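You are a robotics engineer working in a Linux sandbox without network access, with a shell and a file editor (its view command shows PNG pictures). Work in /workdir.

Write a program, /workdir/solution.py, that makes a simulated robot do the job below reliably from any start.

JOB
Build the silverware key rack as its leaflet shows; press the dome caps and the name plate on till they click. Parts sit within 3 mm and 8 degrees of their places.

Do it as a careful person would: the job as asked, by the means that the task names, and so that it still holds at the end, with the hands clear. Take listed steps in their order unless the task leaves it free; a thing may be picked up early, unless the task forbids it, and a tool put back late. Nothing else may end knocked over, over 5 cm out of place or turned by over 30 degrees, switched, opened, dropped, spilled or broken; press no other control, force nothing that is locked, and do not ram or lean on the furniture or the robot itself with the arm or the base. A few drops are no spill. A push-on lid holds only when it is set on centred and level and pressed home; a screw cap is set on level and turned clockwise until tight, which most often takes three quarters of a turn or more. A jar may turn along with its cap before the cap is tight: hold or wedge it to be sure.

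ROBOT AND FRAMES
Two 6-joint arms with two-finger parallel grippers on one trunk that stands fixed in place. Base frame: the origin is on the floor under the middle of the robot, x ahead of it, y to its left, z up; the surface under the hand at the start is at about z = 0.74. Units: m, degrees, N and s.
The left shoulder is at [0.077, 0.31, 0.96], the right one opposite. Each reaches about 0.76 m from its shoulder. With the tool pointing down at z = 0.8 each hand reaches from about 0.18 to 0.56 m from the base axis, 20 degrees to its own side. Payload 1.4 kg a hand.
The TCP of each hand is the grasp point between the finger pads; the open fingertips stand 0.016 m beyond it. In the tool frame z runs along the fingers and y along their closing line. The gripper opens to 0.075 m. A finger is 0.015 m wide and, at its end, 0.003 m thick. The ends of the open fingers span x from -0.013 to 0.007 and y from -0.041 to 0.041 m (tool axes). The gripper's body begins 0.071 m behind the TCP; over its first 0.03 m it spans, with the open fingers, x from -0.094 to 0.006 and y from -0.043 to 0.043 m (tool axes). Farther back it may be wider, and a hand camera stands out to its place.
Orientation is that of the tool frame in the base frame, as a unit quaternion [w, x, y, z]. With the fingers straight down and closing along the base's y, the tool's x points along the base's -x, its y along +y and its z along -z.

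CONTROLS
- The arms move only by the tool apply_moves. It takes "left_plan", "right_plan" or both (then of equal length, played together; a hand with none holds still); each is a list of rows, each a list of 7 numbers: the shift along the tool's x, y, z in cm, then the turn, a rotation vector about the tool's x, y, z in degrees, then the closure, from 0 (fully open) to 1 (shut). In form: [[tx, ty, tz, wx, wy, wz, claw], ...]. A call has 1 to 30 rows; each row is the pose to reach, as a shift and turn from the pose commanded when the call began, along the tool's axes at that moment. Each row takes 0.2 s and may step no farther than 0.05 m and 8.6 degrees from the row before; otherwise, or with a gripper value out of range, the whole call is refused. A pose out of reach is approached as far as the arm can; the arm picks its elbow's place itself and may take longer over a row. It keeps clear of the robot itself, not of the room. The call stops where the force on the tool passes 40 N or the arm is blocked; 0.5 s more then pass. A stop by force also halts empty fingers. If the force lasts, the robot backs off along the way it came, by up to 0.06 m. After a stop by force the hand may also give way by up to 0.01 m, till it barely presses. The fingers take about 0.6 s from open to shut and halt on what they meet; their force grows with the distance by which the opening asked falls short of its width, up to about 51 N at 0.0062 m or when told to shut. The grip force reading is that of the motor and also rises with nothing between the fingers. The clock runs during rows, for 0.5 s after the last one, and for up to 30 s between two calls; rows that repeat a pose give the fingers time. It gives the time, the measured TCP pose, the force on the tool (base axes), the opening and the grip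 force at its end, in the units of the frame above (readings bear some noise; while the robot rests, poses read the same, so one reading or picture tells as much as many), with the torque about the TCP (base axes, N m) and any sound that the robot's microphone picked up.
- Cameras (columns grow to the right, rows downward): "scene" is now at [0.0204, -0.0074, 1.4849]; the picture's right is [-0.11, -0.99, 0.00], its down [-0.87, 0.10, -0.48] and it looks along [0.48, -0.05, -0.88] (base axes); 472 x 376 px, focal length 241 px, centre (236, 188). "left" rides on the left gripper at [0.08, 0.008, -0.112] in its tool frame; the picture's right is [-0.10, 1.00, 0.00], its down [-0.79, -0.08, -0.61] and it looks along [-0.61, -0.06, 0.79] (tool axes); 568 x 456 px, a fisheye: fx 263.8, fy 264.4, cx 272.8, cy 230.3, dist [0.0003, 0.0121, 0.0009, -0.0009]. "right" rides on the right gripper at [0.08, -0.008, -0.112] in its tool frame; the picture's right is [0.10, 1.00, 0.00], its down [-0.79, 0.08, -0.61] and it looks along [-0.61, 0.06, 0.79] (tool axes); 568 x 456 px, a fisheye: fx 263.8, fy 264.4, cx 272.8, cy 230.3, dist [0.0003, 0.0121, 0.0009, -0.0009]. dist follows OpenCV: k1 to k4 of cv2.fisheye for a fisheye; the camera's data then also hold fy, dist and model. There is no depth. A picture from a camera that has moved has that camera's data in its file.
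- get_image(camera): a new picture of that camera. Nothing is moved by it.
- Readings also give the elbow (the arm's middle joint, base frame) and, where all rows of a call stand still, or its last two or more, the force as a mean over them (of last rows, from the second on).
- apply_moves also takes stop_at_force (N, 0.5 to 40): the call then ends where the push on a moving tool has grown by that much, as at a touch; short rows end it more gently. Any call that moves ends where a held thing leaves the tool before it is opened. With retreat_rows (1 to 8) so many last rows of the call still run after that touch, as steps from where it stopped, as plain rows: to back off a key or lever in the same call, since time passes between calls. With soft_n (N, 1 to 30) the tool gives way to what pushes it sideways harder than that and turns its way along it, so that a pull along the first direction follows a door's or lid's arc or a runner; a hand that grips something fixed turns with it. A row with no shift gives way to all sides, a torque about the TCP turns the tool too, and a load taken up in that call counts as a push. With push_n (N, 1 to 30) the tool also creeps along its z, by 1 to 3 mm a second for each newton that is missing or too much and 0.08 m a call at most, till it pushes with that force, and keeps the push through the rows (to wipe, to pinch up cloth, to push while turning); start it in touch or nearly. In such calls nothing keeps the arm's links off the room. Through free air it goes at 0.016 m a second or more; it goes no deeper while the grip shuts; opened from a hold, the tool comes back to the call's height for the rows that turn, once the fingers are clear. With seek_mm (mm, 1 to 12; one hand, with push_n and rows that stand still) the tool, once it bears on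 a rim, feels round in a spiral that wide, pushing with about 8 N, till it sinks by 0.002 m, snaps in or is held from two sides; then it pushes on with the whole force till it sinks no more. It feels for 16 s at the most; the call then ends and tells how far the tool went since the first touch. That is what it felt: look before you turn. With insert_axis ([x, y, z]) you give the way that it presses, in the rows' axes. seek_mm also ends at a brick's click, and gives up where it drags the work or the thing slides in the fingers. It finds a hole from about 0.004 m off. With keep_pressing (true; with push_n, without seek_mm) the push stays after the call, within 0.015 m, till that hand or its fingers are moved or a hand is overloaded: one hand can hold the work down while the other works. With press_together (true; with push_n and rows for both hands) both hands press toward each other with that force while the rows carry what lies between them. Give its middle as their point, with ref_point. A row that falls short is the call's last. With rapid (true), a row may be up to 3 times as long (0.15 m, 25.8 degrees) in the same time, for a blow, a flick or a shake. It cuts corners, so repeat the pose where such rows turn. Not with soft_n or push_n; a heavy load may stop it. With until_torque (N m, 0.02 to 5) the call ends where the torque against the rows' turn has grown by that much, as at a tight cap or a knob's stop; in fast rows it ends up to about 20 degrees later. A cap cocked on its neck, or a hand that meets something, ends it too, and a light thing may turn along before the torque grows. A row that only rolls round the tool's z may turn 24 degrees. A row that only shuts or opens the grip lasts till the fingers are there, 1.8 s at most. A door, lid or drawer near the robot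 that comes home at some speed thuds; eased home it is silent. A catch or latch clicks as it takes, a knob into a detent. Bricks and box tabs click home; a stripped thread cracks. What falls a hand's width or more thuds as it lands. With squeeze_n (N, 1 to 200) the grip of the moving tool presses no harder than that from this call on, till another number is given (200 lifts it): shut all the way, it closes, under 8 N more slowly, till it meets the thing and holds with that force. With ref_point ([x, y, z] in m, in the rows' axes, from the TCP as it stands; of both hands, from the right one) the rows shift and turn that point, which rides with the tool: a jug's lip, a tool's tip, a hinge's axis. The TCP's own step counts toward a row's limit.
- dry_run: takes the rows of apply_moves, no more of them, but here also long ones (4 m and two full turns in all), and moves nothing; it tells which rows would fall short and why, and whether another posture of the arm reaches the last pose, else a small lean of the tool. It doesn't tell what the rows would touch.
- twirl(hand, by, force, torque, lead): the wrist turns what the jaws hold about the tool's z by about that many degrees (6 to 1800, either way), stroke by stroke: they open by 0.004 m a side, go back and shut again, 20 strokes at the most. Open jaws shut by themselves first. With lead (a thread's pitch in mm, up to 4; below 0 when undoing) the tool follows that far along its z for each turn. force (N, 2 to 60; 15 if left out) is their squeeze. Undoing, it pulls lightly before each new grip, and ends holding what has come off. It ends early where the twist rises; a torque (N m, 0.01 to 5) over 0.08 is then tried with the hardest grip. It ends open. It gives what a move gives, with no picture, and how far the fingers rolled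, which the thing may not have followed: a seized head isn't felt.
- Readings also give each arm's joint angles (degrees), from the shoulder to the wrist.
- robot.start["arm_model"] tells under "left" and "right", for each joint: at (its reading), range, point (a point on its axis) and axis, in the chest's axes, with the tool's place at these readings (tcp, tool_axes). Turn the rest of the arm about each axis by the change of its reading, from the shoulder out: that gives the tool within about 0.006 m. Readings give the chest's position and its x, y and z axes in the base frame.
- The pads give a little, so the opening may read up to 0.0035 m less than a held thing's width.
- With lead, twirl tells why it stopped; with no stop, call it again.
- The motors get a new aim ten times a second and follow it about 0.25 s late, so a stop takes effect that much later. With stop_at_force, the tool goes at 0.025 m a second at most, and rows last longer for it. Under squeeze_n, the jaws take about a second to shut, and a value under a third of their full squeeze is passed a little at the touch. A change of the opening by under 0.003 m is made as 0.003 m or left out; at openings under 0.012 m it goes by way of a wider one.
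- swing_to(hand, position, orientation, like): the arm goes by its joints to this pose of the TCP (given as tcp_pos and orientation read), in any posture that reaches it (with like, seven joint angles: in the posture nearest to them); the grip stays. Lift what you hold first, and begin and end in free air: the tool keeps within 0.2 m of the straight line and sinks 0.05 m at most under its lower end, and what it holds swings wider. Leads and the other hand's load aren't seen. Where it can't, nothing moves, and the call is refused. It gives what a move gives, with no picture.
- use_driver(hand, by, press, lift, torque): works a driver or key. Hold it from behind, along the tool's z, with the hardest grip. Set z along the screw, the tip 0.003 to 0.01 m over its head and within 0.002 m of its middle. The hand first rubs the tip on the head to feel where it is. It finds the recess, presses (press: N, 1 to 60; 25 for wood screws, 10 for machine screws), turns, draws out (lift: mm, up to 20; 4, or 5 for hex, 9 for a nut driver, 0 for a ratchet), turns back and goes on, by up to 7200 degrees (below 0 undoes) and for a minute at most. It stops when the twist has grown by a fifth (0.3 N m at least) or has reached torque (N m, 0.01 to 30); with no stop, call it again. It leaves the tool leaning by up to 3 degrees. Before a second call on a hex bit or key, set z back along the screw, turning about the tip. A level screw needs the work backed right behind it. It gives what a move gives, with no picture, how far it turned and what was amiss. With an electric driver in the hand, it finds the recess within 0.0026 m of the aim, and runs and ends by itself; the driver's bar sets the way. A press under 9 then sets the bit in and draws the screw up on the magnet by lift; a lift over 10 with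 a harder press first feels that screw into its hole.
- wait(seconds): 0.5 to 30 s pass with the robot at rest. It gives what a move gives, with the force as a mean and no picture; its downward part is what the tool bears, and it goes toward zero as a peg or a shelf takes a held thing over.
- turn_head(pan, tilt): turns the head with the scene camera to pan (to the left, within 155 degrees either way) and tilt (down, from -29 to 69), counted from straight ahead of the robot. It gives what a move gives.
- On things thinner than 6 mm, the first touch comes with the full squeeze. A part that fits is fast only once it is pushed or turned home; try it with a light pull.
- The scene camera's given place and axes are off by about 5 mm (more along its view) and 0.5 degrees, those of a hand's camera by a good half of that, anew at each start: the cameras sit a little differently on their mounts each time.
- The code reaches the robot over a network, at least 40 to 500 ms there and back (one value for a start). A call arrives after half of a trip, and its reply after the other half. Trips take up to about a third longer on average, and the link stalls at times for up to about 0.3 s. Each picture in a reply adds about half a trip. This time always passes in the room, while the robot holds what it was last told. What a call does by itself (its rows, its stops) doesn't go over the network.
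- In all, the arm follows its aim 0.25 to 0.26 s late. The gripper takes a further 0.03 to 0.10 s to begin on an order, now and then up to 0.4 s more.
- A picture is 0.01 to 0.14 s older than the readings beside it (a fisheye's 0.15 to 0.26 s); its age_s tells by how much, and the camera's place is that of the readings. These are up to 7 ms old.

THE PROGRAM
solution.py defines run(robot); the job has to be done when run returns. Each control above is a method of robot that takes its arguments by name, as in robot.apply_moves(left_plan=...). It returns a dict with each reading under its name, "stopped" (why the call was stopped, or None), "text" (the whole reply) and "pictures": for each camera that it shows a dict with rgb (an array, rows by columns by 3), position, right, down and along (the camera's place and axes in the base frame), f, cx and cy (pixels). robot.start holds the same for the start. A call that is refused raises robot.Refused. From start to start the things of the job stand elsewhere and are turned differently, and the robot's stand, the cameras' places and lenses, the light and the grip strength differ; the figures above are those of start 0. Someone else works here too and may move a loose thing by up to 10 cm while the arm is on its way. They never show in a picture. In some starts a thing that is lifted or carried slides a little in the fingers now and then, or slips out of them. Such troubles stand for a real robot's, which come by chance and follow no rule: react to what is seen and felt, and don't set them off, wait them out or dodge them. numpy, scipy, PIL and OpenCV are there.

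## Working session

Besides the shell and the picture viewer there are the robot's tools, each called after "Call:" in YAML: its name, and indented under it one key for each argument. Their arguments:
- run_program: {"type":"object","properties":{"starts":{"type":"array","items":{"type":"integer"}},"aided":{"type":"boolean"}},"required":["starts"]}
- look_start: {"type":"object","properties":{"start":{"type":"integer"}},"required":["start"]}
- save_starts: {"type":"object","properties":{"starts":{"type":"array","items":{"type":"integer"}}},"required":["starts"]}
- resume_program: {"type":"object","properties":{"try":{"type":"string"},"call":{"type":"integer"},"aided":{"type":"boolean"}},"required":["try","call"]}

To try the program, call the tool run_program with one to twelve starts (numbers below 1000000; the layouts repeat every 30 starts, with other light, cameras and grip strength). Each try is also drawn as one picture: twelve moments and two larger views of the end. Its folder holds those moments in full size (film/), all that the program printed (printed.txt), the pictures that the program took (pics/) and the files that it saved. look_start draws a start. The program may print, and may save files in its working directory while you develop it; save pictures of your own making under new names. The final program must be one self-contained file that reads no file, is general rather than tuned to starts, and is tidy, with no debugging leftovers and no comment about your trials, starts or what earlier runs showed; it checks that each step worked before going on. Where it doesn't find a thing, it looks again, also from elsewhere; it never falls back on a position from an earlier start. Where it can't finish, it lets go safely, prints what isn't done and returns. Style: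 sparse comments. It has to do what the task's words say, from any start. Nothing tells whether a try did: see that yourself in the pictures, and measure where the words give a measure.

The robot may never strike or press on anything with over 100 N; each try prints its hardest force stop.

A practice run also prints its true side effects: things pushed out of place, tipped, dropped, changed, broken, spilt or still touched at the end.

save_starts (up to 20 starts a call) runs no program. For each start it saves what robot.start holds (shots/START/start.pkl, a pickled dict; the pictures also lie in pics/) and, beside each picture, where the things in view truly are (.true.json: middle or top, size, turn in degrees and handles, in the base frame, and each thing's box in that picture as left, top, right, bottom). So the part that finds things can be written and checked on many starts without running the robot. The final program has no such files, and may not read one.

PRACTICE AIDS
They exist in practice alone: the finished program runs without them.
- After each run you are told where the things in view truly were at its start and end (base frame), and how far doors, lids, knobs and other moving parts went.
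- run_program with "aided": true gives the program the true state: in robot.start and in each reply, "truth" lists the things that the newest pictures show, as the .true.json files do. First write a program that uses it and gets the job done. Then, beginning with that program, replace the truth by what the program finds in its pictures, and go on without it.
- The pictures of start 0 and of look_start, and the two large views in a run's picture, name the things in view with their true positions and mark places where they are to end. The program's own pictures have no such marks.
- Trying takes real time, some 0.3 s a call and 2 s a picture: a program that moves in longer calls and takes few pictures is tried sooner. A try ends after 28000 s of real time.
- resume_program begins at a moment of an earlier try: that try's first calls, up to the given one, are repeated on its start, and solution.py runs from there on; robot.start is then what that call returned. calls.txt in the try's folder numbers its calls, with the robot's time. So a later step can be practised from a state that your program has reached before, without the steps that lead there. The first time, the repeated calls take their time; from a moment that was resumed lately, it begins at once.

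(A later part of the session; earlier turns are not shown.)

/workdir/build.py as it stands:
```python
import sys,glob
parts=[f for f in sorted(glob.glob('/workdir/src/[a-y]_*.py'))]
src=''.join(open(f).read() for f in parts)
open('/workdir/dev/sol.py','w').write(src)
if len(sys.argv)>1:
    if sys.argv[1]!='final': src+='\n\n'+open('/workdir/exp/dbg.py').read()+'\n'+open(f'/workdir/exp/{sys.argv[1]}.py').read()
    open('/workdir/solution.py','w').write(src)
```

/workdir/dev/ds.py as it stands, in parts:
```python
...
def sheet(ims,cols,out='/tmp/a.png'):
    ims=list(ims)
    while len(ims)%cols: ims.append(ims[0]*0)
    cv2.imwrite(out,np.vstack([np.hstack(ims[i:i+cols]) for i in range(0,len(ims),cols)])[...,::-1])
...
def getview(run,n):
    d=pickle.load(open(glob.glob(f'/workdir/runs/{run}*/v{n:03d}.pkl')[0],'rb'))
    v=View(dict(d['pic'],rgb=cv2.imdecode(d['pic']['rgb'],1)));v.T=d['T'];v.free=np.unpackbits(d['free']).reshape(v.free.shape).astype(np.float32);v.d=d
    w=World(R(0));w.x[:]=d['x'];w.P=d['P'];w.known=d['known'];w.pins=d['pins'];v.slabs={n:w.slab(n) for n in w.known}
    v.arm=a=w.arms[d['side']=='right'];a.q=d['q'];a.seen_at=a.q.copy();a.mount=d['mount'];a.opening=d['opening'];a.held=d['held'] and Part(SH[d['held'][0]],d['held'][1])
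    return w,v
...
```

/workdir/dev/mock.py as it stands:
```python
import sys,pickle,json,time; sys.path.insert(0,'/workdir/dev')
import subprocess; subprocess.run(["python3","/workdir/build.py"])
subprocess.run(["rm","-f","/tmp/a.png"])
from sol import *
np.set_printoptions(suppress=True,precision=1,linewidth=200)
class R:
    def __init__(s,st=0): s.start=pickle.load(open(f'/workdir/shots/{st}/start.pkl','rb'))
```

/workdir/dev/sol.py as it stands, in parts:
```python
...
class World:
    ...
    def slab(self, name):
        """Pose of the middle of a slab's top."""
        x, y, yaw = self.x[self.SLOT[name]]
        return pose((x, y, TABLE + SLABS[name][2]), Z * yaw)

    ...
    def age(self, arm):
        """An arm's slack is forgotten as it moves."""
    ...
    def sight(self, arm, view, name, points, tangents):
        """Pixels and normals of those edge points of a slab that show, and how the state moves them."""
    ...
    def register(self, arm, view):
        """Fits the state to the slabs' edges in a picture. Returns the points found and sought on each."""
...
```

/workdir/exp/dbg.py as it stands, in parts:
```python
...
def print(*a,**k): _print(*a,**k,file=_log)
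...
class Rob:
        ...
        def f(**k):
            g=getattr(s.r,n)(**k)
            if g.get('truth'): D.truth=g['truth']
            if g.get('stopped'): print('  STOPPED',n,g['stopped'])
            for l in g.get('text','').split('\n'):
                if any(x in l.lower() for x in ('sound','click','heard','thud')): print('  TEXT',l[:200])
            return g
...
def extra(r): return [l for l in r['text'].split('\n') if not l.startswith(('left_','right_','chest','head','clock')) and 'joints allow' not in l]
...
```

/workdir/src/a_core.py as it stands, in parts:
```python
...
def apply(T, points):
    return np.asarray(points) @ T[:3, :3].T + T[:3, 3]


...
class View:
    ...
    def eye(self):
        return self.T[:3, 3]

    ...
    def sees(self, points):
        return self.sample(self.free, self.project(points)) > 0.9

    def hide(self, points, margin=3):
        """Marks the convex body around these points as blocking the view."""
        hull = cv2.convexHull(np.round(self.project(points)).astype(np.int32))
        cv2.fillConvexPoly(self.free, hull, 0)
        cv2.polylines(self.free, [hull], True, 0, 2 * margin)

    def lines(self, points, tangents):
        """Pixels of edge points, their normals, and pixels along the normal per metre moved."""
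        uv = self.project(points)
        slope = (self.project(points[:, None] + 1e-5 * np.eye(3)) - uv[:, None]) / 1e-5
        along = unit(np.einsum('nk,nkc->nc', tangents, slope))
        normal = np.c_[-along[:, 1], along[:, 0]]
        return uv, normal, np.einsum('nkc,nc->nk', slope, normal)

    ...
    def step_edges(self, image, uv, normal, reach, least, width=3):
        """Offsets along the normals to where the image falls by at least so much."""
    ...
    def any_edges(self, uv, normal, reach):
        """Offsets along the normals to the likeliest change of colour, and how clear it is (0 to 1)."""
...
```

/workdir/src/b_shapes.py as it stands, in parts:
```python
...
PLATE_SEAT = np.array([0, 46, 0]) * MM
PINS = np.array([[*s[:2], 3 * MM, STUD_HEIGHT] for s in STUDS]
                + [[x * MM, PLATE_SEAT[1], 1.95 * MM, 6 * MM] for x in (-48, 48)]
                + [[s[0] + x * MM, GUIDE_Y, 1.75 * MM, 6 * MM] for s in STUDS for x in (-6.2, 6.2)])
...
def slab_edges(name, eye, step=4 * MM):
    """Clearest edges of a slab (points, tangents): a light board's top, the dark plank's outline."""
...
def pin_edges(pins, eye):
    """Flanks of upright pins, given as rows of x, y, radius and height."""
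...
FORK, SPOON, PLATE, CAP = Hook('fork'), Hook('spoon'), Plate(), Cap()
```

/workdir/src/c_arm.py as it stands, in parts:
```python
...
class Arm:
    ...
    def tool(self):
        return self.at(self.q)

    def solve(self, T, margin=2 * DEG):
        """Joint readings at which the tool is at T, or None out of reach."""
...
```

```bash
cd /workdir; for s in 7 48 49 4 57; do echo "#### $s"; awk '/=== MOUNT fork/{exit} /> thread/{f=1} /> let_go/{f=0} f||/TROUBLE|TRUE/' runs/027_start$s/log.txt | sed -e 's/held pad.*on plank//' -e 's/\[v\([0-9]*\) t[0-9]*\]/v\1/g' | cut -c1-130 | head -32; done
```

```text
#### 7
  TROUBLE a pose was out of reach
> thread right
v19 p87/87 o21.1    [-4.2 44.4 17.2] [ 0.2  0.6 -2.1]
settle [ 0.5  0.9 -1.1] v20 p83/83 o21.1    [ 0.2 45.   8. ] [ 0.  -0.8 -0. ]
v21 p79/79 o21.1    [ 0.8 46.2  3. ] [-0.2 -0.5 -0.1]
v22 p79/79 o21.1    [ 1.  46.2  2.4] [-0.3 -0.5 -0.1]
  TRUE name plate [0.256, 0.03, 0.753] 86.0 0 [0.751, 0.755] rel [ 0.8 46.2  3. ] 0
#### 48
  TROUBLE stopped in row 13 (left hand): the held thing left the tool; the commanded pose is now the measured one
  TROUBLE a pose was out of reach
  TROUBLE a pose was out of reach
> thread right
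v22 p82/83 o21.1    [-0.5 47.3 20. ] [ 0.4 -0.2 -0.1]
settle [-0.5  1.6  0.6] v23 p81/92 o21.1    [ 1.6 47.3 10. ] [ 0.3 -0.9 -0.3]
v24 p84/84 o21.1    [ 0.3 46.1  5.4] [-0.2 -0.3  0.1]
v25 p83/83 o21.1    [ 0.3 46.   5.3] [-0.3 -0.1  0. ]
settle [1.3 1.  0.5] v26 p86/87 o21.1    [ 0.8 44.3 10.3] [-0.1  0.1  0.1]
v27 p83/83 o21.1    [ 0.6 45.5  5.4] [-0.1 -0.6  0. ]
v28 p80/81 o21.1    [ 0.8 45.7  5.3] [-0.  -0.1 -0.2]
settle [-0.8  0.2  1.4] v29 p84/92 o21.1    [ 1.1 46.8 11.6] [0.1 0.1 0.1]
v30 p83/83 o21.1    [ 0.4 46.2  5.3] [ 0.  -0.7 -0.1]
v31 p83/83 o21.1    [ 0.9 45.4  5.3] [ 0.2 -0.  -0. ]
settle [0.7 0.  1. ] v32 p87/87 o21.1    [ 0.6 44.8 11.1] [ 0.   0.2 -0.1]
v33 p82/83 o21.1    [ 0.  45.7  5.4] [-0.2 -0.6 -0. ]
v34 p82/83 o21.1    [ 0.7 45.7  5.2] [ 0.1 -0.   0.1]

  TROUBLE the plate does not go onto its pins
  TRUE name plate [0.256, 0.009, 0.76] 92.0 2 [0.756, 0.763] rel [-0.4 46.  10. ] 0
plate: the plate does not go onto its pins
> free_hands
> set_down right
> thread right
v42 p82/82 o21.0    [ 4.5 49.4 14.5] [ 0.9 -0.8 -0.5]
settle [-0.9  2.1 -1.8] v43 p91/92 o21.0    [ 2.4 46.6  6.9] [ 0.2 -0.8 -0.4]
v44 p91/91 o21.0    [ 2.2 46.   6.6] [ 0.  -0.5 -0.1]
v45 p90/90 o21.0    [ 2.3 45.8  6.5] [ 0.  -0.5 -0. ]
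settle [-0.3 -0.7 -2.2] v46 p91/91 o21.0    [ 0.  46.5  7.9] [ 0.2 -0.2 -0.1]
v47 p84/85 o21.0    [ 0.5 45.7  3.3] [-0.  -0.7  0.1]
v48 p85/85 o21.0    [ 0.7 45.8  2.8] [-0.2 -0.7  0.1]
  TRUE name plate [0.256, 0.009, 0.753] 92.0 0 [0.751, 0.755] rel [-0.4 46.   3. ] 0
#### 49
> thread right
v25 p95/95 o21.1    [-5.  40.5 18. ] [ 0.7  0.9 -0.4]
settle [-0.6 -0.5 -1.1] v26 p88/91 o21.1    [ 0.1 47.2  8.2] [ 0.1 -0.8  0.1]
v27 p85/85 o21.1    [ 0.1 46.1  3.9] [ 0.  -0.1 -0. ]
v28 p84/84 o21.1    [ 0.6 45.9  2.9] [-0.1 -0.1 -0. ]
  TRUE name plate [0.237, 0.013, 0.753] 93.0 0 [0.751, 0.755] rel [-0.6 45.1  3. ] 0
#### 4
> thread right
v19 p90/90 o21.2    [-2.9 42.8 16.3] [ 0.5  0.7 -0.8]
settle [-0.   0.2  0.1] v20 p86/86 o21.2    [ 0.  46.1  9.4] [-0.2 -0.1  0.1]
v21 p84/84 o21.2    [ 0.2 46.2  6. ] [-0.2 -0.3  0.1]
v22 p83/83 o21.2    [ 0.4 46.2  5.9] [0.  0.1 0. ]
settle [-1.6  0.1  0.3] v23 p82/92 o21.2    [ 1.1 47.8 10.6] [-0.   0.   0.2]
v24 p81/87 o21.2    [-0.4 48.2  7. ] [ 0.  -0.9 -0.1]
v25 p83/83 o21.2    [ 1.3 46.1  5.9] [-0.1 -0.4 -0. ]
settle [1.  0.8 0.5] v26 p87/87 o21.2    [ 1.2 44.3 10.6] [-0.1 -0.2  0. ]
v27 p84/84 o21.2    [-0.4 45.5  6.2] [-0.1 -0.6  0. ]
v28 p83/83 o21.2    [-0.1 45.7  6. ] [-0.2 -0.1 -0.1]
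settle [ 0.1 -0.1  0.7] v29 p85/86 o21.2    [ 0.4 45.3 10.5] [-0.2 -0.1 -0.2]
v30 p83/83 o21.2    [-0.7 45.9  6.3] [ 0.1 -0.4  0.1]
v31 p83/83 o21.2    [-0.2 45.8  6.3] [-0.1  0.2  0.1]

  TROUBLE the plate does not go onto its pins
  TRUE name plate [0.237, 0.016, 0.758] 94.0 1 [0.755, 0.76] rel [-0.8 46.2  8. ] 0
plate: the plate does not go onto its pins
> free_hands
> set_down right
> thread right
v39 p85/89 o21.0    [-2.1 47.7 11.6] [ 0.5  0.2 -0.3]
settle [-0.3  0.7 -2.6] v40 p85/86 o21.0    [ 0.5 46.   6.2] [ 0.2 -0.4 -0.2]
v41 p84/85 o21.0    [ 0.6 45.8  2.7] [-0.1 -0.1  0. ]
v42 p85/85 o21.0    [ 0.7 45.7  2.4] [-0.1 -0.   0. ]
  TRUE name plate [0.237, 0.017, 0.753] 94.0 0 [0.751, 0.755] rel [ 0.2 46.1  3. ] 0
#### 57
  TROUBLE stopped in row 19 (left hand): the held thing left the tool; the commanded pose is now the measured one
  TROUBLE stopped in row 18 (left hand): the held thing left the tool; the commanded pose is now the measured one
> thread right
v24 p78/78 o21.2    [-2.6 48.4 17.4] [ 0.4  0.1 -1.3]
settle [-2.4  2.8 -0.1] v25 p75/75 o21.2    [ 3.8 49.3  9.3] [ 0.1 -0.6  0.4]
v26 p80/83 o21.2    [ 2.1 48.4  7.1] [ 0.  -0.2  0.2]
v27 p78/86 o21.2    [ 2.  48.2  7.2] [ 0.1 -0.2  0.1]
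settle [-0.4  0.5 -0.4] v28 p84/84 o21.2    [ 0.9 45.9  9.4] [ 0.2 -0.1  0. ]
v29 p79/79 o21.2    [-0.  46.4  4. ] [-0.1 -0.5  0. ]
v30 p78/78 o21.2    [ 0.5 45.9  4. ] [ 0.  -0.1  0.1]
settle [-0.8 -0.6  0. ] v31 p87/87 o21.2    [-0.2 46.5 10. ] [0.  0.  0.2]
v32 p78/78 o21.2    [ 0.3 46.2  5. ] [-0.1 -0.9 -0.1]
v33 p78/78 o21.2    [ 0.3 45.8  4.1] [-0.2 -0.2  0. ]
settle [0.  1.2 0.2] v34 p84/84 o21.2    [ 0.9 46.  10.2] [-0.   0.1  0.1]
v35 p78/78 o21.2    [ 0.4 45.9  4.9] [-0.2 -0.5  0.1]
v36 p76/77 o21.2    [-0.1 46.1  4.5] [-0.1 -0.1  0. ]

  TROUBLE the plate does not go onto its pins
  TRUE name plate [0.234, 0.005, 0.762] 96.0 1 [0.76, 0.765] rel [-0.2 46.3 12. ] 0
plate: the plate does not go onto its pins
> free_hands
> set_down right
> thread right
v44 p77/77 o21.1    [-0.7 51.3 15.6] [ 0.8  0.5 -0.9]
settle [-3.8 -0.3 -1.5] v45 p76/76 o21.1    [ 0.7 50.7  8.3] [ 0.1 -0.3 -0.1]
v46 p74/74 o21.1    [ 1.4 49.9  7. ] [ 0.3 -0.2 -0.1]
v47 p74/74 o21.1    [ 1.4 49.6  6.9] [ 0.4 -0.3 -0.2]
settle [-1.   0.6 -1.2] v48 p82/82 o21.1    [ 0.3 46.3  8.4] [ 0.   0.1 -0.3]
v49 p80/80 o21.1    [ 0.7 45.9  4. ] [-0.2 -0.2  0.1]
v50 p79/79 o21.1    [ 0.4 45.7  2.8] [-0.4 -0.2  0.1]
  TRUE name plate [0.234, 0.005, 0.753] 96.0 0 [0.751, 0.755] rel [-0.2 46.3  3. ] 0
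```

```bash
cd /workdir; for s in 7 48 49 4 57; do echo "#### $s"; awk '/=== MOUNT fork/{exit} /> pick/{getline; print}' runs/027_start$s/log.txt | cut -c1-170; done; for s in 7 48 49 4 57; do echo "#### $s"; grep -n -B2 -A1 "TROUBLE" runs/027_start$s/log.txt | grep -v "^--\|^[0-9]*-$\|free_hands\|TRUE" | sed -e 's/held pad.*on plank//' | cut -c1-200 | head -24; done
```

```text
#### 7
[v16 t175] settle [ 0.3 -0.6 -1.8] [v17 t180] settle [-2.6  0.2  0.1] [v18 t195] o21.1   held pad [ 0.1 -0.9  7.7] up [0.1 0.4] m 0.70
#### 48
[v19 t227] settle [-2.8 -1.6 -6.1] [v20 t239] settle [-0.6 -0.4 -1.4] [v21 t250] o21.1   held pad [ 1.3 -0.2  6.6] up [-0.3  0.3] m 0.82
[v39 t359] p58/59 settle [-0.9 -0.7 -1.1] [v40 t363] p41/42 settle [-1.1 -1.2  1.7] [v41 t378] p59/59 o21.0   held pad [-0.1  0.   8.8] up [-0.4  0.8] m 0.87
#### 49
[v22 t258] settle [-0.6  0.1 -0.2] [v23 t266] settle [ 0.1  0.1 -0.3] [v24 t272] o21.1   held pad [0.3 0.  6.9] up [0.  0.2] m 0.82
#### 4
[v16 t136] settle [-0.8  0.2 -0.9] [v17 t148] settle [-1.2 -0.1 -3. ] [v18 t163] o21.2   held pad [-0.8 -0.1  4.6] up [ 0.3 -0.1] m 0.79
[v36 t270] p67/67 settle [ 1.5  0.1 -1.9] [v37 t275] p45/46 settle [0.5 0.2 0.5] [v38 t290] p66/67 o21.0   held pad [ 0.5 -0.1  8.4] up [-0.3  0.1] m 0.89
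#### 57
[v21 t210] settle [-1.9 -1.5 -3.2] [v22 t218] settle [-0.3  0.4 -1. ] [v23 t233] o21.2   held pad [-0.3  0.   5.8] up [-0.5  0.4] m 0.83
[v41 t343] p60/61 settle [ 0.3 -1.3  0.6] [v42 t347] p40/40 settle [-0.1 -0.6  0.7] [v43 t355] p61/61 o21.1   held pad [-0.4 -0.   8.7] up [0.1 0.2] m 0.89
#### 7
7-[v8 t60] p64/64 settle [0.4 0.5 2.1] [v9 t65] p23/23 settle [ 2.6 -0.7  4. ] [v10 t101] p175/176 > drag_plank
8-[v11 t106] p77/77 settle [-1.2  0.8 -0.4] [v12 t122] p72/72 settle [-0.2  1.5  2.2] 
9:  TROUBLE a pose was out of reach
10-plate: a pose was out of reach
153-[v123 t966] o16.6    [35.2 -6.1  3.8] [ -0.2  -0.1 -44.9]
155:  TROUBLE the plank has moved
#### 48
7-[v8 t56] p109/110 settle [0.5 1.  0.9] [v9 t64] p88/88 settle [0.4 1.3 3.1]   STOPPED apply_moves stopped in row 13 (left hand): the held thing left the tool; the commanded pose is now the measured 
9:  TROUBLE stopped in row 13 (left hand): the held thing left the tool; the commanded pose is now the measured one
10-[v10 t94] p146/151 > drag_plank
11-[v11 t100] p79/79 settle [-2.5 -3.7 -0.2] [v12 t115] p77/78 settle [ 0.8 -0.9  1.8] 
12:  TROUBLE a pose was out of reach
13-plate: a pose was out of reach
15-[v13 t151] p172/172 > drag_plank
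16-[v14 t162] p74/75 settle [ 2.5  3.5 -0.3] [v15 t177] p67/68 settle [2.2 4.2 2.5] 
17:  TROUBLE a pose was out of reach
18-plate: a pose was out of reach
39-[v34 t324] p82/83 o21.1    [ 0.7 45.7  5.2] [ 0.1 -0.   0.1]
41:  TROUBLE the plate does not go onto its pins
199-[v158 t1180] o16.5    [35.4 -5.5  3.6] [-0.1 -0.  30. ]
201:  TROUBLE the plank has moved
208-[v159 t1196] o16.3 settle [-0.  -0.4  0.1] > let_go right
210:  TROUBLE a place cannot be looked at
211-cap: a place cannot be looked at
214:  TROUBLE a place cannot be looked at
215-cap: a place cannot be looked at
218:  TROUBLE a place cannot be looked at
219-cap: a place cannot be looked at
222:  TROUBLE a place cannot be looked at
223-cap: a place cannot be looked at
226:  TROUBLE a place cannot be looked at
#### 49
63-> pick left
64-[v63 t556] 
65:  TROUBLE the spoon has moved
70-[v65 t579] p109/111 settle [-0.4 -2.9 -0.3] [v66 t583] p99/102 settle [-0.4 -2.8  2.6]   STOPPED apply_moves stopped in row 1 (left hand): the force on the tool passed its limit at 40 N (the readin
72:  TROUBLE stopped in row 1 (left hand): the force on the tool passed its limit at 40 N (the readings are from after the stop); the commanded pose is now the measured one
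73-fork: stopped in row 1 (left hand): the force on the tool passed its limit at 40 N (the readings are from after the stop); the commanded pose is now the measured one
85-> pick left
86-[v86 t821] 
87:  TROUBLE the fork has moved
196-settle [ 0.2 -0.5 -0.6] [v171 t1397] o16.7    [34.2 -5.7 11.2] [  0.1  -0.2 104.9]
198:  TROUBLE the plank has moved
222-settle [ 0.2 -0.8 -1.4] [v191 t1541] o16.3    [34.1 -5.3 10.4] [ 0.4  0.1 14.7]
224:  TROUBLE the plank has moved
242-[v202 t1625] o16.7    [34.9 -5.9  5.5] [ 0.1  0.4 14.8]
244:  TROUBLE the plank has moved
261-settle [-0.9 -0.7 -1.3] [v212 t1702] o16.3    [34.3 -5.1 10.7] [ 0.2 -0.  30. ]
263:  TROUBLE the plank has moved
279-settle [-0.7  0.8 -2.9] [v221 t1770] o16.7    [33.6  0.7  5. ] [ 0.3  0.1 15.2]
281:  TROUBLE the plank has moved
299-[v232 t1851] o16.3    [34.6 -6.   4.9] [ 0.2 -0.  30. ]
301:  TROUBLE the plank has moved
317-settle [-0.8  0.1 -2.1] [v241 t1917] o16.7    [34.9 -0.8  5.3] [ 0.2 -0.3 15.2]
319:  TROUBLE the plank has moved
337-[v252 t1994] o16.7    [34.9 -6.3  5.2] [ 0.   0.  15.1]
#### 4
27-[v31 t233] p83/83 o21.2    [-0.2 45.8  6.3] [-0.1  0.2  0.1]
29:  TROUBLE the plate does not go onto its pins
#### 57
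7-[v8 t59] p106/106 settle [ 0.5 -0.9  2.7] [v9 t67] p83/84 settle [ 0.1 -0.4  1.5]   STOPPED apply_moves stopped in row 19 (left hand): the held thing left the tool; the commanded pose is now the mea
9:  TROUBLE stopped in row 19 (left hand): the held thing left the tool; the commanded pose is now the measured one
10-[v10 t86] > overview
12-[v12 t108] p95/96 settle [-0.5 -0.3 -0.5] [v13 t119] p83/85 settle [-1.  -0.5  1.9]   STOPPED apply_moves stopped in row 18 (left hand): the held thing left the tool; the commanded pose is now the 
14:  TROUBLE stopped in row 18 (left hand): the held thing left the tool; the commanded pose is now the measured one
15-[v14 t138] > overview
36-[v36 t305] p76/77 o21.2    [-0.1 46.1  4.5] [-0.1 -0.1  0. ]
38:  TROUBLE the plate does not go onto its pins
208-  STOPPED apply_moves stopped in row 30 (right hand): the arm was blocked (forearm on something outside); the commanded pose is now the measured one
210:  TROUBLE stopped in row 30 (right hand): the arm was blocked (forearm on something outside); the commanded pose is now the measured one
252-  STOPPED apply_moves stopped in row 23 (right hand): the arm was blocked; the commanded pose is now the measured one
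254:  TROUBLE stopped in row 23 (right hand): the arm was blocked; the commanded pose is now the measured one
265-  STOPPED apply_moves stopped in row 24 (right hand): the arm was blocked; the commanded pose is now the measured one
267:  TROUBLE stopped in row 24 (right hand): the arm was blocked; the commanded pose is now the measured one
278-  STOPPED apply_moves stopped in row 25 (right hand): the arm was blocked; the commanded pose is now the measured one
280:  TROUBLE stopped in row 25 (right hand): the arm was blocked; the commanded pose is now the measured one
291-  STOPPED apply_moves stopped in row 30 (right hand): the arm was blocked; the commanded pose is now the measured one
293:  TROUBLE stopped in row 30 (right hand): the arm was blocked; the commanded pose is now the measured one
304-  STOPPED apply_moves stopped in row 25 (right hand): the arm was blocked; the commanded pose is now the measured one
306:  TROUBLE stopped in row 25 (right hand): the arm was blocked; the commanded pose is now the measured one
317-  STOPPED apply_moves stopped in row 30 (right hand): the arm was blocked; the commanded pose is now the measured one
319:  TROUBLE stopped in row 30 (right hand): the arm was blocked; the commanded pose is now the measured one
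330-  STOPPED apply_moves stopped in row 30 (right hand): the arm was blocked; the commanded pose is now the measured one
332:  TROUBLE stopped in row 30 (right hand): the arm was blocked; the commanded pose is now the measured one
```

```bash
cd /workdir; sed -n 138,160p runs/027_start7/log.txt | cut -c1-200; sed -n 190,199p runs/027_start49/log.txt | cut -c1-200; cd dev; python3 vw.py 027_start7 122 123 027_start49/170 171
```

```text
  TEXT heard: snap
  clicked True
> let_go right
  TRUE dome cap [0.317, 0.131, 0.76] 6.0 0 [0.753, 0.767] rel [104.7  -6.7  10. ] -80

=== MOUNT cap [35.  -6.   2.3]
STATE st6 clock 906.6
[v114 t917] [v115 t921] p123/130   detect [('cap', [469.0, -148.0, 749.0], 0, 0.72)]
> pick right
[v116 t927] p76/76 settle [-1.   2.4 -1.5] [v117 t932] p49/49 settle [ 0.1 -0.1 -0. ] [v118 t943] p80/80 o16.6   held pad [-0.1  0.6 11.5] up [ 0.1 -0.1] m 0.53
> thread right
[v119 t948] p111/135 o16.6   held pad [ 0.1  0.7 11.6] up [ 0.1 -0.1] m 0.26 on plank [35.6 -1.7 20.2] [  0.2   0.3 -45. ]
settle [-0.9 -0.9 -2. ] [v120 t954] p93/126 o16.6   held pad [ 0.2  0.5 11.5] up [ 0.1 -0.1] m 0.43 on plank [32.6 -3.5  5.6] [  0.   -0.4 -45.1]
settle [0.2 0.  1.7] [v121 t960] p106/131 o16.6   held pad [0.1 2.  9. ] up [ 0.1 -0.1] m 0.45 on plank [35.1 -5.6 12.9] [  0.1  -0.1 -44.9]
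[v122 t964] p83/120 o16.6   held pad [-0.1  1.9  8.9] up [ 0.1 -0.1] m 0.49 on plank [35.2 -6.2  5.3] [ -0.1   0.2 -44.9]
[v123 t966] o16.6   held pad [-0.   1.7  8.8] up [ 0.1 -0.1] m 0.58 on plank [35.2 -6.1  3.8] [ -0.2  -0.1 -44.9]

  TROUBLE the plank has moved
  TRUE dome cap [0.312, 0.062, 0.761] 31.0 1 [0.754, 0.769] rel [35.5 -6.5 11. ] -55
  TRUE dome cap [0.317, 0.131, 0.76] 6.0 0 [0.753, 0.767] rel [104.7  -6.7  10. ] -80
cap: the plank has moved
> free_hands
> overview
[v164 t1347] [v165 t1352] p46/49   detect [('cap', [483.0, -315.0, 757.0], 0, 0.82)]
> pick right
[v166 t1360] settle [ 0.9 -1.3  4.5] [v167 t1364] settle [ 0.1 -0.4 -0.1] [v168 t1371] o16.7   held pad [ 0.2  0.1 10.8] up [ 0.  -0.1] m 0.56
> thread right
[v169 t1383] p64/110 o16.7   held pad [ 0.5 -0.4 11.1] up [ 0.  -0.1] m 0.24 on plank [33.6 -5.3 17.3] [  0.5  -0.2 104.3]
settle [-0.7  0.6 -0.6] [v170 t1392] p51/99 o16.7   held pad [ 0.8 -0.1 10.9] up [ 0.  -0.1] m 0.41 on plank [36.5  0.2  6.3] [ -0.2  -0.  105.3]
settle [ 0.2 -0.5 -0.6] [v171 t1397] o16.7   held pad [ 0.4 -0.8  8.9] up [ 0.  -0.1] m 0.56 on plank [34.2 -5.7 11.2] [  0.1  -0.2 104.9]

  TROUBLE the plank has moved
  TRUE dome cap [0.283, 0.06, 0.767] -109.0 0 [0.76, 0.774] rel [34.7 -5.8 17. ] 158
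```

View /tmp/a.png

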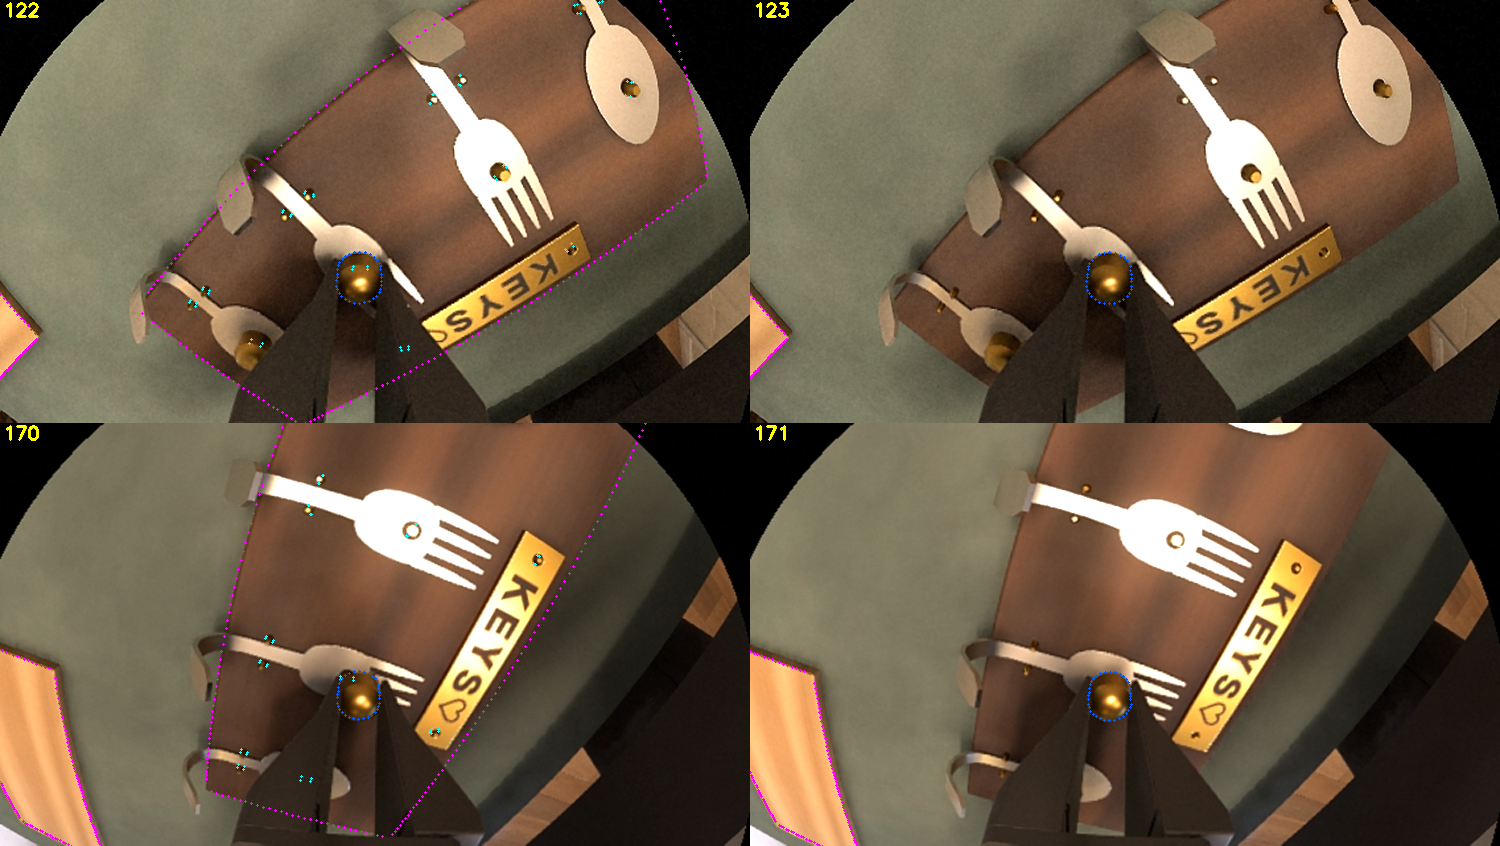

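```bash
cd /workdir/dev; cat > t2.py <<'E'
from ds import *
ims=[]
for run,n0,n in (('027_start7',122,123),('027_start49',170,171),('027_start48',157,158),('027_start49',190,191)):
    w,v0=getview(run,n0);w2,v=getview(run,n);a=w.arms[v.d['side']=='right'];a.q=v.d['q'];a.held=v.arm.held;w.plate_on=True
    free=v.free.copy();v.T=a.tool@a.mount;v.hide(apply(a.tool,a.held.body),5)
    w.age(a);f=w.register(a,v);print(f)
    wood=np.clip(v.red-np.percentile(v.red[v.free>0],15),0.08,0.36)
    T=w.slab('plank');pts,tg=slab_edges('plank',apply(inv(T),v.eye));uv,nm,H=w.sight(a,v,'plank',pts,tg)
    off,ok=v.step_edges(wood,uv,nm,3,.09)
    im=np.clip(v.rgb*1.3,0,255).astype(np.uint8)[:320];im=cv2.resize(im,None,fx=1.3,fy=1.3)
    w8=cv2.resize(np.dstack([(wood[:320]-.08)/.28*255]*3).astype(np.uint8),None,fx=1.3,fy=1.3)
    for p,o,k in zip(uv,off,ok):
        for i in (im,): cv2.circle(i,tuple(np.int32((p+.5)*1.3)),2,(0,255,0) if k and abs(o)<1.5 else (255,255,0) if k else (255,0,0),-1)
    ims+=[im,w8]
sheet(ims[:6],2)
E
python3 t2.py
```

```text
{'hook board': (np.int64(14), 14), 'plank': (np.int64(59), 117)}
{'hook board': (np.int64(54), 54), 'plank': (np.int64(53), 99)}
{'hook board': (np.int64(35), 35), 'plank': (np.int64(43), 102)}
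{'hook board': (np.int64(53), 53), 'plank': (np.int64(46), 101)}
```

View /tmp/a.png

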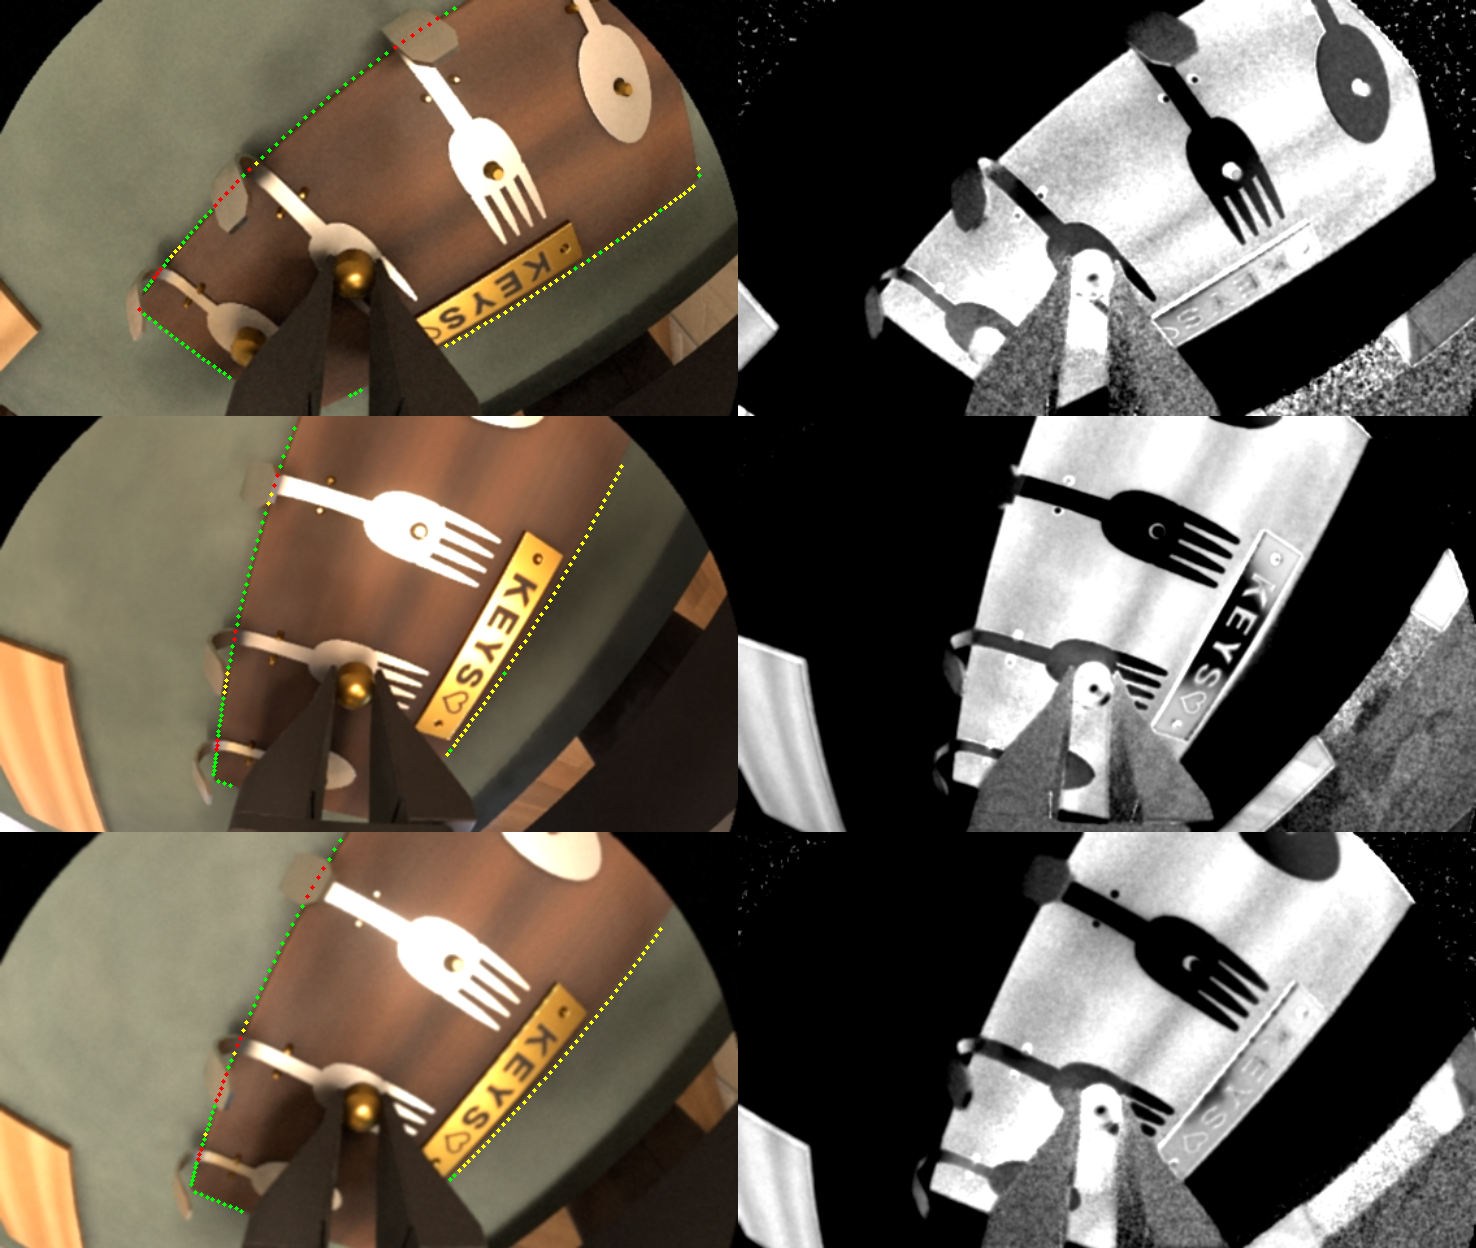

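```bash
cd /workdir/dev; cat > t3.py <<'E'
from ds import *
import re
np.set_printoptions(precision=2)
# joint fit of model offsets over many views: plate shift (3), plank half-width, plank half-length; per-view camera pose free
rows=[]
for run in ('027_start7','027_start49','027_start48','027_start4','027_start57'):
    L=open(f'/workdir/runs/{run}/log.txt').read();L=L[L.index('=== MOUNT fork'):]
    ns=[int(n) for n,a,b in re.findall(r'\[v(\d+) t\d+\](?: [ht]\d+/\d+)* p(\d+)/(\d+)',L) if int(b)>95]
    A=np.zeros((8,8));B=np.zeros(8);out=[]
    for n in ns[::2]:
        w,v=getview(run,n);T=v.slabs['plank'];eye=apply(inv(T),v.eye)
        if v.arm.held: v.hide(apply(v.d['tool'],v.arm.held.body),5)
        wood=np.clip(v.red-np.percentile(v.red[v.free>0],15),0.08,0.36)
        G=[]
        def add(p,t,f,extra,wt=1):
            P=apply(T,p);s=v.sees(P)&(norm(P-v.eye,axis=1)<.3)
            if s.sum()<5: return
            uv,nm,sl=v.lines(P[s],t[s]@T[:3,:3].T);o,ok=f(uv,nm);loc=sl@T[:3,:3]
            G.append((np.c_[sl,np.cross(P[s]-T[:3,3],sl)],extra(p[s],t[s],loc),o,ok*wt))
        def E(n,**k):
            e=np.zeros((n,8))
            for i,x in k.items(): e[:,int(i[1:])]=x
            return e
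        add(*slab_edges('plank',eye),lambda uv,nm:v.step_edges(wood,uv,nm,3,.09),lambda p,t,l:E(len(p),c3=l[:,1]*(p[:,1]>.064),c4=l[:,1]*(p[:,1]<-.064),c5=l[:,0]*np.sign(p[:,0])*(abs(p[:,0])>.144),c6=l[:,2]*(p[:,2]<-.005),c7=.001+0*l[:,0]))
        add(*pin_edges(PINS[w.pins],eye),lambda uv,nm:v.step_edges(v.yellow,uv,nm,2,.12,1.75),lambda p,t,l:E(len(p)),2)
        p,t=PLATE.marks;add(p+PLATE_SEAT,t,lambda uv,nm:v.any_edges(uv,nm,2),lambda p,t,l:E(len(p),c0=l[:,0],c1=l[:,1],c2=l[:,2]))
        if len(G)<3: continue
        H,Ex,o,ok=[np.concatenate(x) for x in zip(*G)]
        ok=ok/(1+(o/2)**2)
        Hw=H.T*ok;Pj=np.linalg.inv(Hw@H+np.diag([1/.003**2]*3+[1/.02**2]*3));Ew=Ex.T*ok
        A+=Ew@Ex-Ew@H@Pj@Hw@Ex;B+=Ew@o-Ew@H@Pj@Hw@o
    print(run,len(ns),'marks xyz, +y edge, -y edge, ends, foot z',np.linalg.solve(A+np.eye(8)/.003**2,B)[:7]*1e3)
E
python3 t3.py
```

```text
027_start7 56 marks xyz, +y edge, -y edge, ends, foot z [ 0.17  0.05  1.17 -0.08  0.21 -0.11  0.84]
027_start49 74 marks xyz, +y edge, -y edge, ends, foot z [ 0.07  0.01  1.31 -0.16  0.17 -0.08  1.12]
027_start48 38 marks xyz, +y edge, -y edge, ends, foot z [ 0.08  0.07  1.3   0.04  0.09 -0.02  0.72]Traceback (most recent call last):
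  File "/workdir/dev/t3.py", line 11, in <module>
    w,v=getview(run,n);T=v.slabs['plank'];eye=apply(inv(T),v.eye)
                         ~~~~~~~^^^^^^^^^
KeyError: 'plank'
```

```bash
cd /workdir; awk '{t=$0} NR>=26 && NR<=62' runs/027_start7/calls.txt | cut -c1-200; echo; sed -n 1,18p runs/027_start48/log.txt | cut -c1-250;  sed -n 1,22p runs/027_start57/log.txt | cut -c1-250
```

```text
26 65.2 s get_image
27 69.5 s apply_moves
28 73.3 s apply_moves
29 77.1 s apply_moves
30 81.0 s apply_moves
31 82.6 s apply_moves
32 89.5 s apply_moves
33 91.5 s apply_moves
34 93.1 s apply_moves
35 94.7 s apply_moves
36 96.5 s apply_moves
37 100.6 s apply_moves
38 100.9 s get_image
39 103.4 s apply_moves
40 106.4 s apply_moves
41 106.7 s get_image
42 111.0 s apply_moves
43 114.8 s apply_moves
44 118.6 s apply_moves
45 122.5 s apply_moves
46 122.8 s get_image
47 126.8 s apply_moves
48 130.7 s apply_moves
49 134.5 s apply_moves
50 138.3 s apply_moves
51 140.0 s apply_moves
52 142.0 s apply_moves
53 143.6 s apply_moves
54 144.7 s swing_to
55 146.1 s apply_moves
56 147.9 s apply_moves
57 152.4 s apply_moves
58 156.4 s apply_moves
59 156.7 s get_image
60 162.2 s apply_moves
61 162.5 s get_image
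62 166.3 s apply_moves

> free_hands
> overview
[v1 t14] p76/76 [v2 t17] p50/51   detect [('fork', [448.0, 431.0, 758.0], 16, 0.75), ('spoon', [505.0, 219.0, 758.0], 0, 0.68), ('spoon', [504.0, 279.0, 759.0], 0, 0.56), ('fork', [660.0, 470.0, 748.0], 0, 0.49)]
[v3 t30] p106/106 [v4 t34] p78/78   detect [('plate', [541.0, -253.0, 763.0], 0, 0.68)]
[v5 t38] p106/106 [v6 t41] p47/47   detect [('cap', [497.0, -279.0, 757.0], 0, 0.78), ('cap', [430.0, -357.0, 749.0], 0, 0.65), ('cap', [582.0, -166.0, 752.0], 30, 0.6), ('cap', [583.0, -319.0, 752.0], 31, 0.56), ('cap', [546.0, -204.0, 761.0], 31, 0
[v7 t45] p203/204 > drag_plank
[v8 t56] p109/110 settle [0.5 1.  0.9] [v9 t64] p88/88 settle [0.4 1.3 3.1]   STOPPED apply_moves stopped in row 13 (left hand): the held thing left the tool; the commanded pose is now the measured one

  TROUBLE stopped in row 13 (left hand): the held thing left the tool; the commanded pose is now the measured one
[v10 t94] p146/151 > drag_plank
[v11 t100] p79/79 settle [-2.5 -3.7 -0.2] [v12 t115] p77/78 settle [ 0.8 -0.9  1.8] 
  TROUBLE a pose was out of reach
plate: a pose was out of reach
> free_hands
[v13 t151] p172/172 > drag_plank
[v14 t162] p74/75 settle [ 2.5  3.5 -0.3] [v15 t177] p67/68 settle [2.2 4.2 2.5] 
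  TROUBLE a pose was out of reach
plate: a pose was out of reach
> free_hands
> overview
[v1 t14] p40/41 [v2 t17] p18/19   detect [('spoon', [534.0, 209.0, 758.0], 0, 0.7), ('spoon', [548.0, 267.0, 758.0], 0, 0.59), ('fork', [588.0, 381.0, 757.0], 0, 0.58), ('fork', [574.0, 323.0, 756.0], 0, 0.48)]
[v3 t31] p57/58 [v4 t34] p65/65   detect [('plate', [552.0, -301.0, 763.0], 0, 0.78)]
[v5 t38] p62/62 [v6 t42] p64/64   detect [('cap', [523.0, -427.0, 745.0], 176, 0.76), ('cap', [419.0, -242.0, 746.0], 156, 0.7), ('cap', [443.0, -407.0, 749.0], 0, 0.63), ('cap', [594.0, -401.0, 749.0], 0, 0.63), ('cap', [557.0, -252.0, 755.0], 140, 
[v7 t46] p173/174 > drag_plank
[v8 t59] p106/106 settle [ 0.5 -0.9  2.7] [v9 t67] p83/84 settle [ 0.1 -0.4  1.5]   STOPPED apply_moves stopped in row 19 (left hand): the held thing left the tool; the commanded pose is now the measured one

  TROUBLE stopped in row 19 (left hand): the held thing left the tool; the commanded pose is now the measured one
[v10 t86] > overview
[v11 t102] p144/145 > drag_plank
[v12 t108] p95/96 settle [-0.5 -0.3 -0.5] [v13 t119] p83/85 settle [-1.  -0.5  1.9]   STOPPED apply_moves stopped in row 18 (left hand): the held thing left the tool; the commanded pose is now the measured one

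  TROUBLE stopped in row 18 (left hand): the held thing left the tool; the commanded pose is now the measured one
[v14 t138] > overview
[v15 t153] p159/159 > drag_plank
[v16 t159] p82/82 settle [-0.6  2.2 -0.4] [v17 t163] p69/69 settle [ 1.  -0.7  2.1] [v18 t190] p157/157 
=== MOUNT plate [ 0. 46.  0.]
STATE st0 clock 189.8
[v19 t199] [v20 t202] p33/33   detect [('plate', [552.0, -302.0, 763.0], 0, 0.81)]
> pick right
[v21 t210] settle [-1.9 -1.5 -3.2] [v22 t218] settle [-0.3  0.4 -1. ] [v23 t233] o21.2   held pad [-0.3  0.   5.8] up [-0.5  0.4] m 0.83
```

```bash
cd /workdir; cat > exp/txt.py <<'E'
def run(robot):
    _print([l[:300] for l in extra(robot.start)],robot.start['left_joint angles'],robot.start['right_joint angles'],robot.start['left_tcp_pos'],robot.start['right_tcp_pos'],robot.start['left_grip_width'],robot.start['right_grip_width'])
E
python3 build.py txt; sed -n 196,212p runs/027_start57/log.txt | cut -c1-220;  sed -n 240,256p runs/027_start57/log.txt | cut -c1-220; sed -n 56,90p runs/027_start49/log.txt | cut -c1-220
```

```text
  TRUE dome cap [0.275, 0.116, 0.76] 86.0 0 [0.753, 0.767] rel [105.9  -6.1  10. ] -10
> push right
  TEXT heard: snap
  clicked True
> let_go right
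  TRUE dome cap [0.282, 0.046, 0.76] 166.0 0 [0.753, 0.767] rel [34.6 -5.6 10. ] 70
  TRUE dome cap [0.275, 0.116, 0.76] 86.0 0 [0.753, 0.767] rel [104.9  -6.   10. ] -10

=== MOUNT cap [-35.   -6.    2.3]
STATE st7 clock 1139.0
[v159 t1144] [v160 t1148]   detect [('cap', [521.0, -431.0, 745.0], 175, 0.78)]
> pick right
  STOPPED apply_moves stopped in row 30 (right hand): the arm was blocked (forearm on something outside); the commanded pose is now the measured one

  TROUBLE stopped in row 30 (right hand): the arm was blocked (forearm on something outside); the commanded pose is now the measured one
  TRUE dome cap [0.282, 0.046, 0.76] 166.0 0 [0.753, 0.767] rel [34.6 -5.6 10. ] 70
  TRUE dome cap [0.275, 0.116, 0.76] 86.0 0 [0.753, 0.767] rel [104.9  -6.   10. ] -10
> push right
  TEXT heard: snap
  clicked True
> let_go right
  TRUE dome cap [0.29, -0.024, 0.76] 16.0 0 [0.753, 0.767] rel [-35.9  -6.3  10. ] -80
  TRUE dome cap [0.283, 0.046, 0.76] 166.0 0 [0.753, 0.767] rel [34.5 -6.6 10. ] 70
  TRUE dome cap [0.275, 0.116, 0.76] 86.0 0 [0.753, 0.767] rel [104.9  -6.   10. ] -10

=== MOUNT cap [-105.    -6.     2.3]
STATE st8 clock 1331.0
[v184 t1335] [v185 t1340]   detect [('cap', [521.0, -430.0, 745.0], 175, 0.76)]
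> pick right
  STOPPED apply_moves stopped in row 23 (right hand): the arm was blocked; the commanded pose is now the measured one

  TROUBLE stopped in row 23 (right hand): the arm was blocked; the commanded pose is now the measured one
  TRUE dome cap [0.29, -0.024, 0.76] 16.0 0 [0.753, 0.767] rel [-35.9  -6.3  10. ] -80
  TRUE dome cap [0.283, 0.046, 0.76] 166.0 0 [0.753, 0.767] rel [34.5 -6.6 10. ] 70
STATE st2 clock 483.9
[v55 t492] [v56 t495]   detect [('fork', [616.0, 274.0, 753.0], 88, 0.58)]
> pick left
[v57 t504] settle [ 0.4 -1.1  3.9] [v58 t508] settle [2.5 0.9 4.1] [v59 t522] o2.7   held pad [  6.8 -64.3  22.3] up [-48.1  -2. ] m 0.32
> set_down left
[v60 t529] o2.7 settle [-4.4 -0.5  0.1] > let_go left
[v61 t544] p63/63 [v62 t548] p18/18   detect [('spoon', [331.0, 297.0, 761.0], 80, 0.48)]
> pick left
[v63 t556] 
  TROUBLE the spoon has moved
  TRUE fork hook [0.306, -0.018, 0.772] 93.0 0 [0.75, 0.793] rel [-35.2 -22.2  22. ] 0
fork: the spoon has moved
> free_hands
[v64 t569] p161/163 > drag_plank
[v65 t579] p109/111 settle [-0.4 -2.9 -0.3] [v66 t583] p99/102 settle [-0.4 -2.8  2.6]   STOPPED apply_moves stopped in row 1 (left hand): the force on the tool passed its limit at 40 N (the readings are from after the s

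  TROUBLE stopped in row 1 (left hand): the force on the tool passed its limit at 40 N (the readings are from after the stop); the commanded pose is now the measured one
fork: stopped in row 1 (left hand): the force on the tool passed its limit at 40 N (the readings are from after the stop); the commanded pose is now the measured one
> free_hands
[v67 t610] p162/165 > drag_plank
[v68 t621] p99/102 settle [-1.2  7.8  0.7] [v69 t636] p95/97 settle [-1.6  9.2  3.7] [v70 t660] p161/164 > drag_plank
[v71 t665] p101/103 settle [-6.7  5.8  3.4] [v72 t680] p102/104 settle [-6.8  5.7  7.2] [v73 t704] p154/162 > drag_plank
[v74 t709] p73/94 settle [-0.9  8.9 -1.9] [v75 t724] p73/91 settle [-1.9  3.6  1.1] [v76 t749] p156/159 > drag_plank
[v77 t754] p102/109 settle [-0.7 -2.  -2.1] [v78 t765] p97/100 settle [-0.2 -0.4  0.5] [v79 t786] p161/163 
=== MOUNT fork [35. -6.  0.]
STATE st2 clock 785.7
[v80 t789] [v81 t793]   detect [('fork', [698.0, 84.0, 755.0], 38, 0.42)]
[v82 t798] [v83 t801]   detect [('spoon', [514.0, 139.0, 759.0], 0, 0.58), ('spoon', [516.0, 203.0, 758.0], 0, 0.55), ('spoon', [803.0, -93.0, 760.0], 25, 0.49), ('fork', [697.0, 84.0, 755.0], 43, 0.48), ('fork', [773.0,
[v84 t810] p67/67 [v85 t813] p29/29   detect [('fork', [321.0, 295.0, 759.0], 79, 0.57)]
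> pick left
[v86 t821] 
  TROUBLE the fork has moved
  TRUE fork hook [0.302, -0.009, 0.772] 93.0 0 [0.75, 0.793] rel [-35.2 -21.2  22. ] 0
fork: the fork has moved
> free_hands
```

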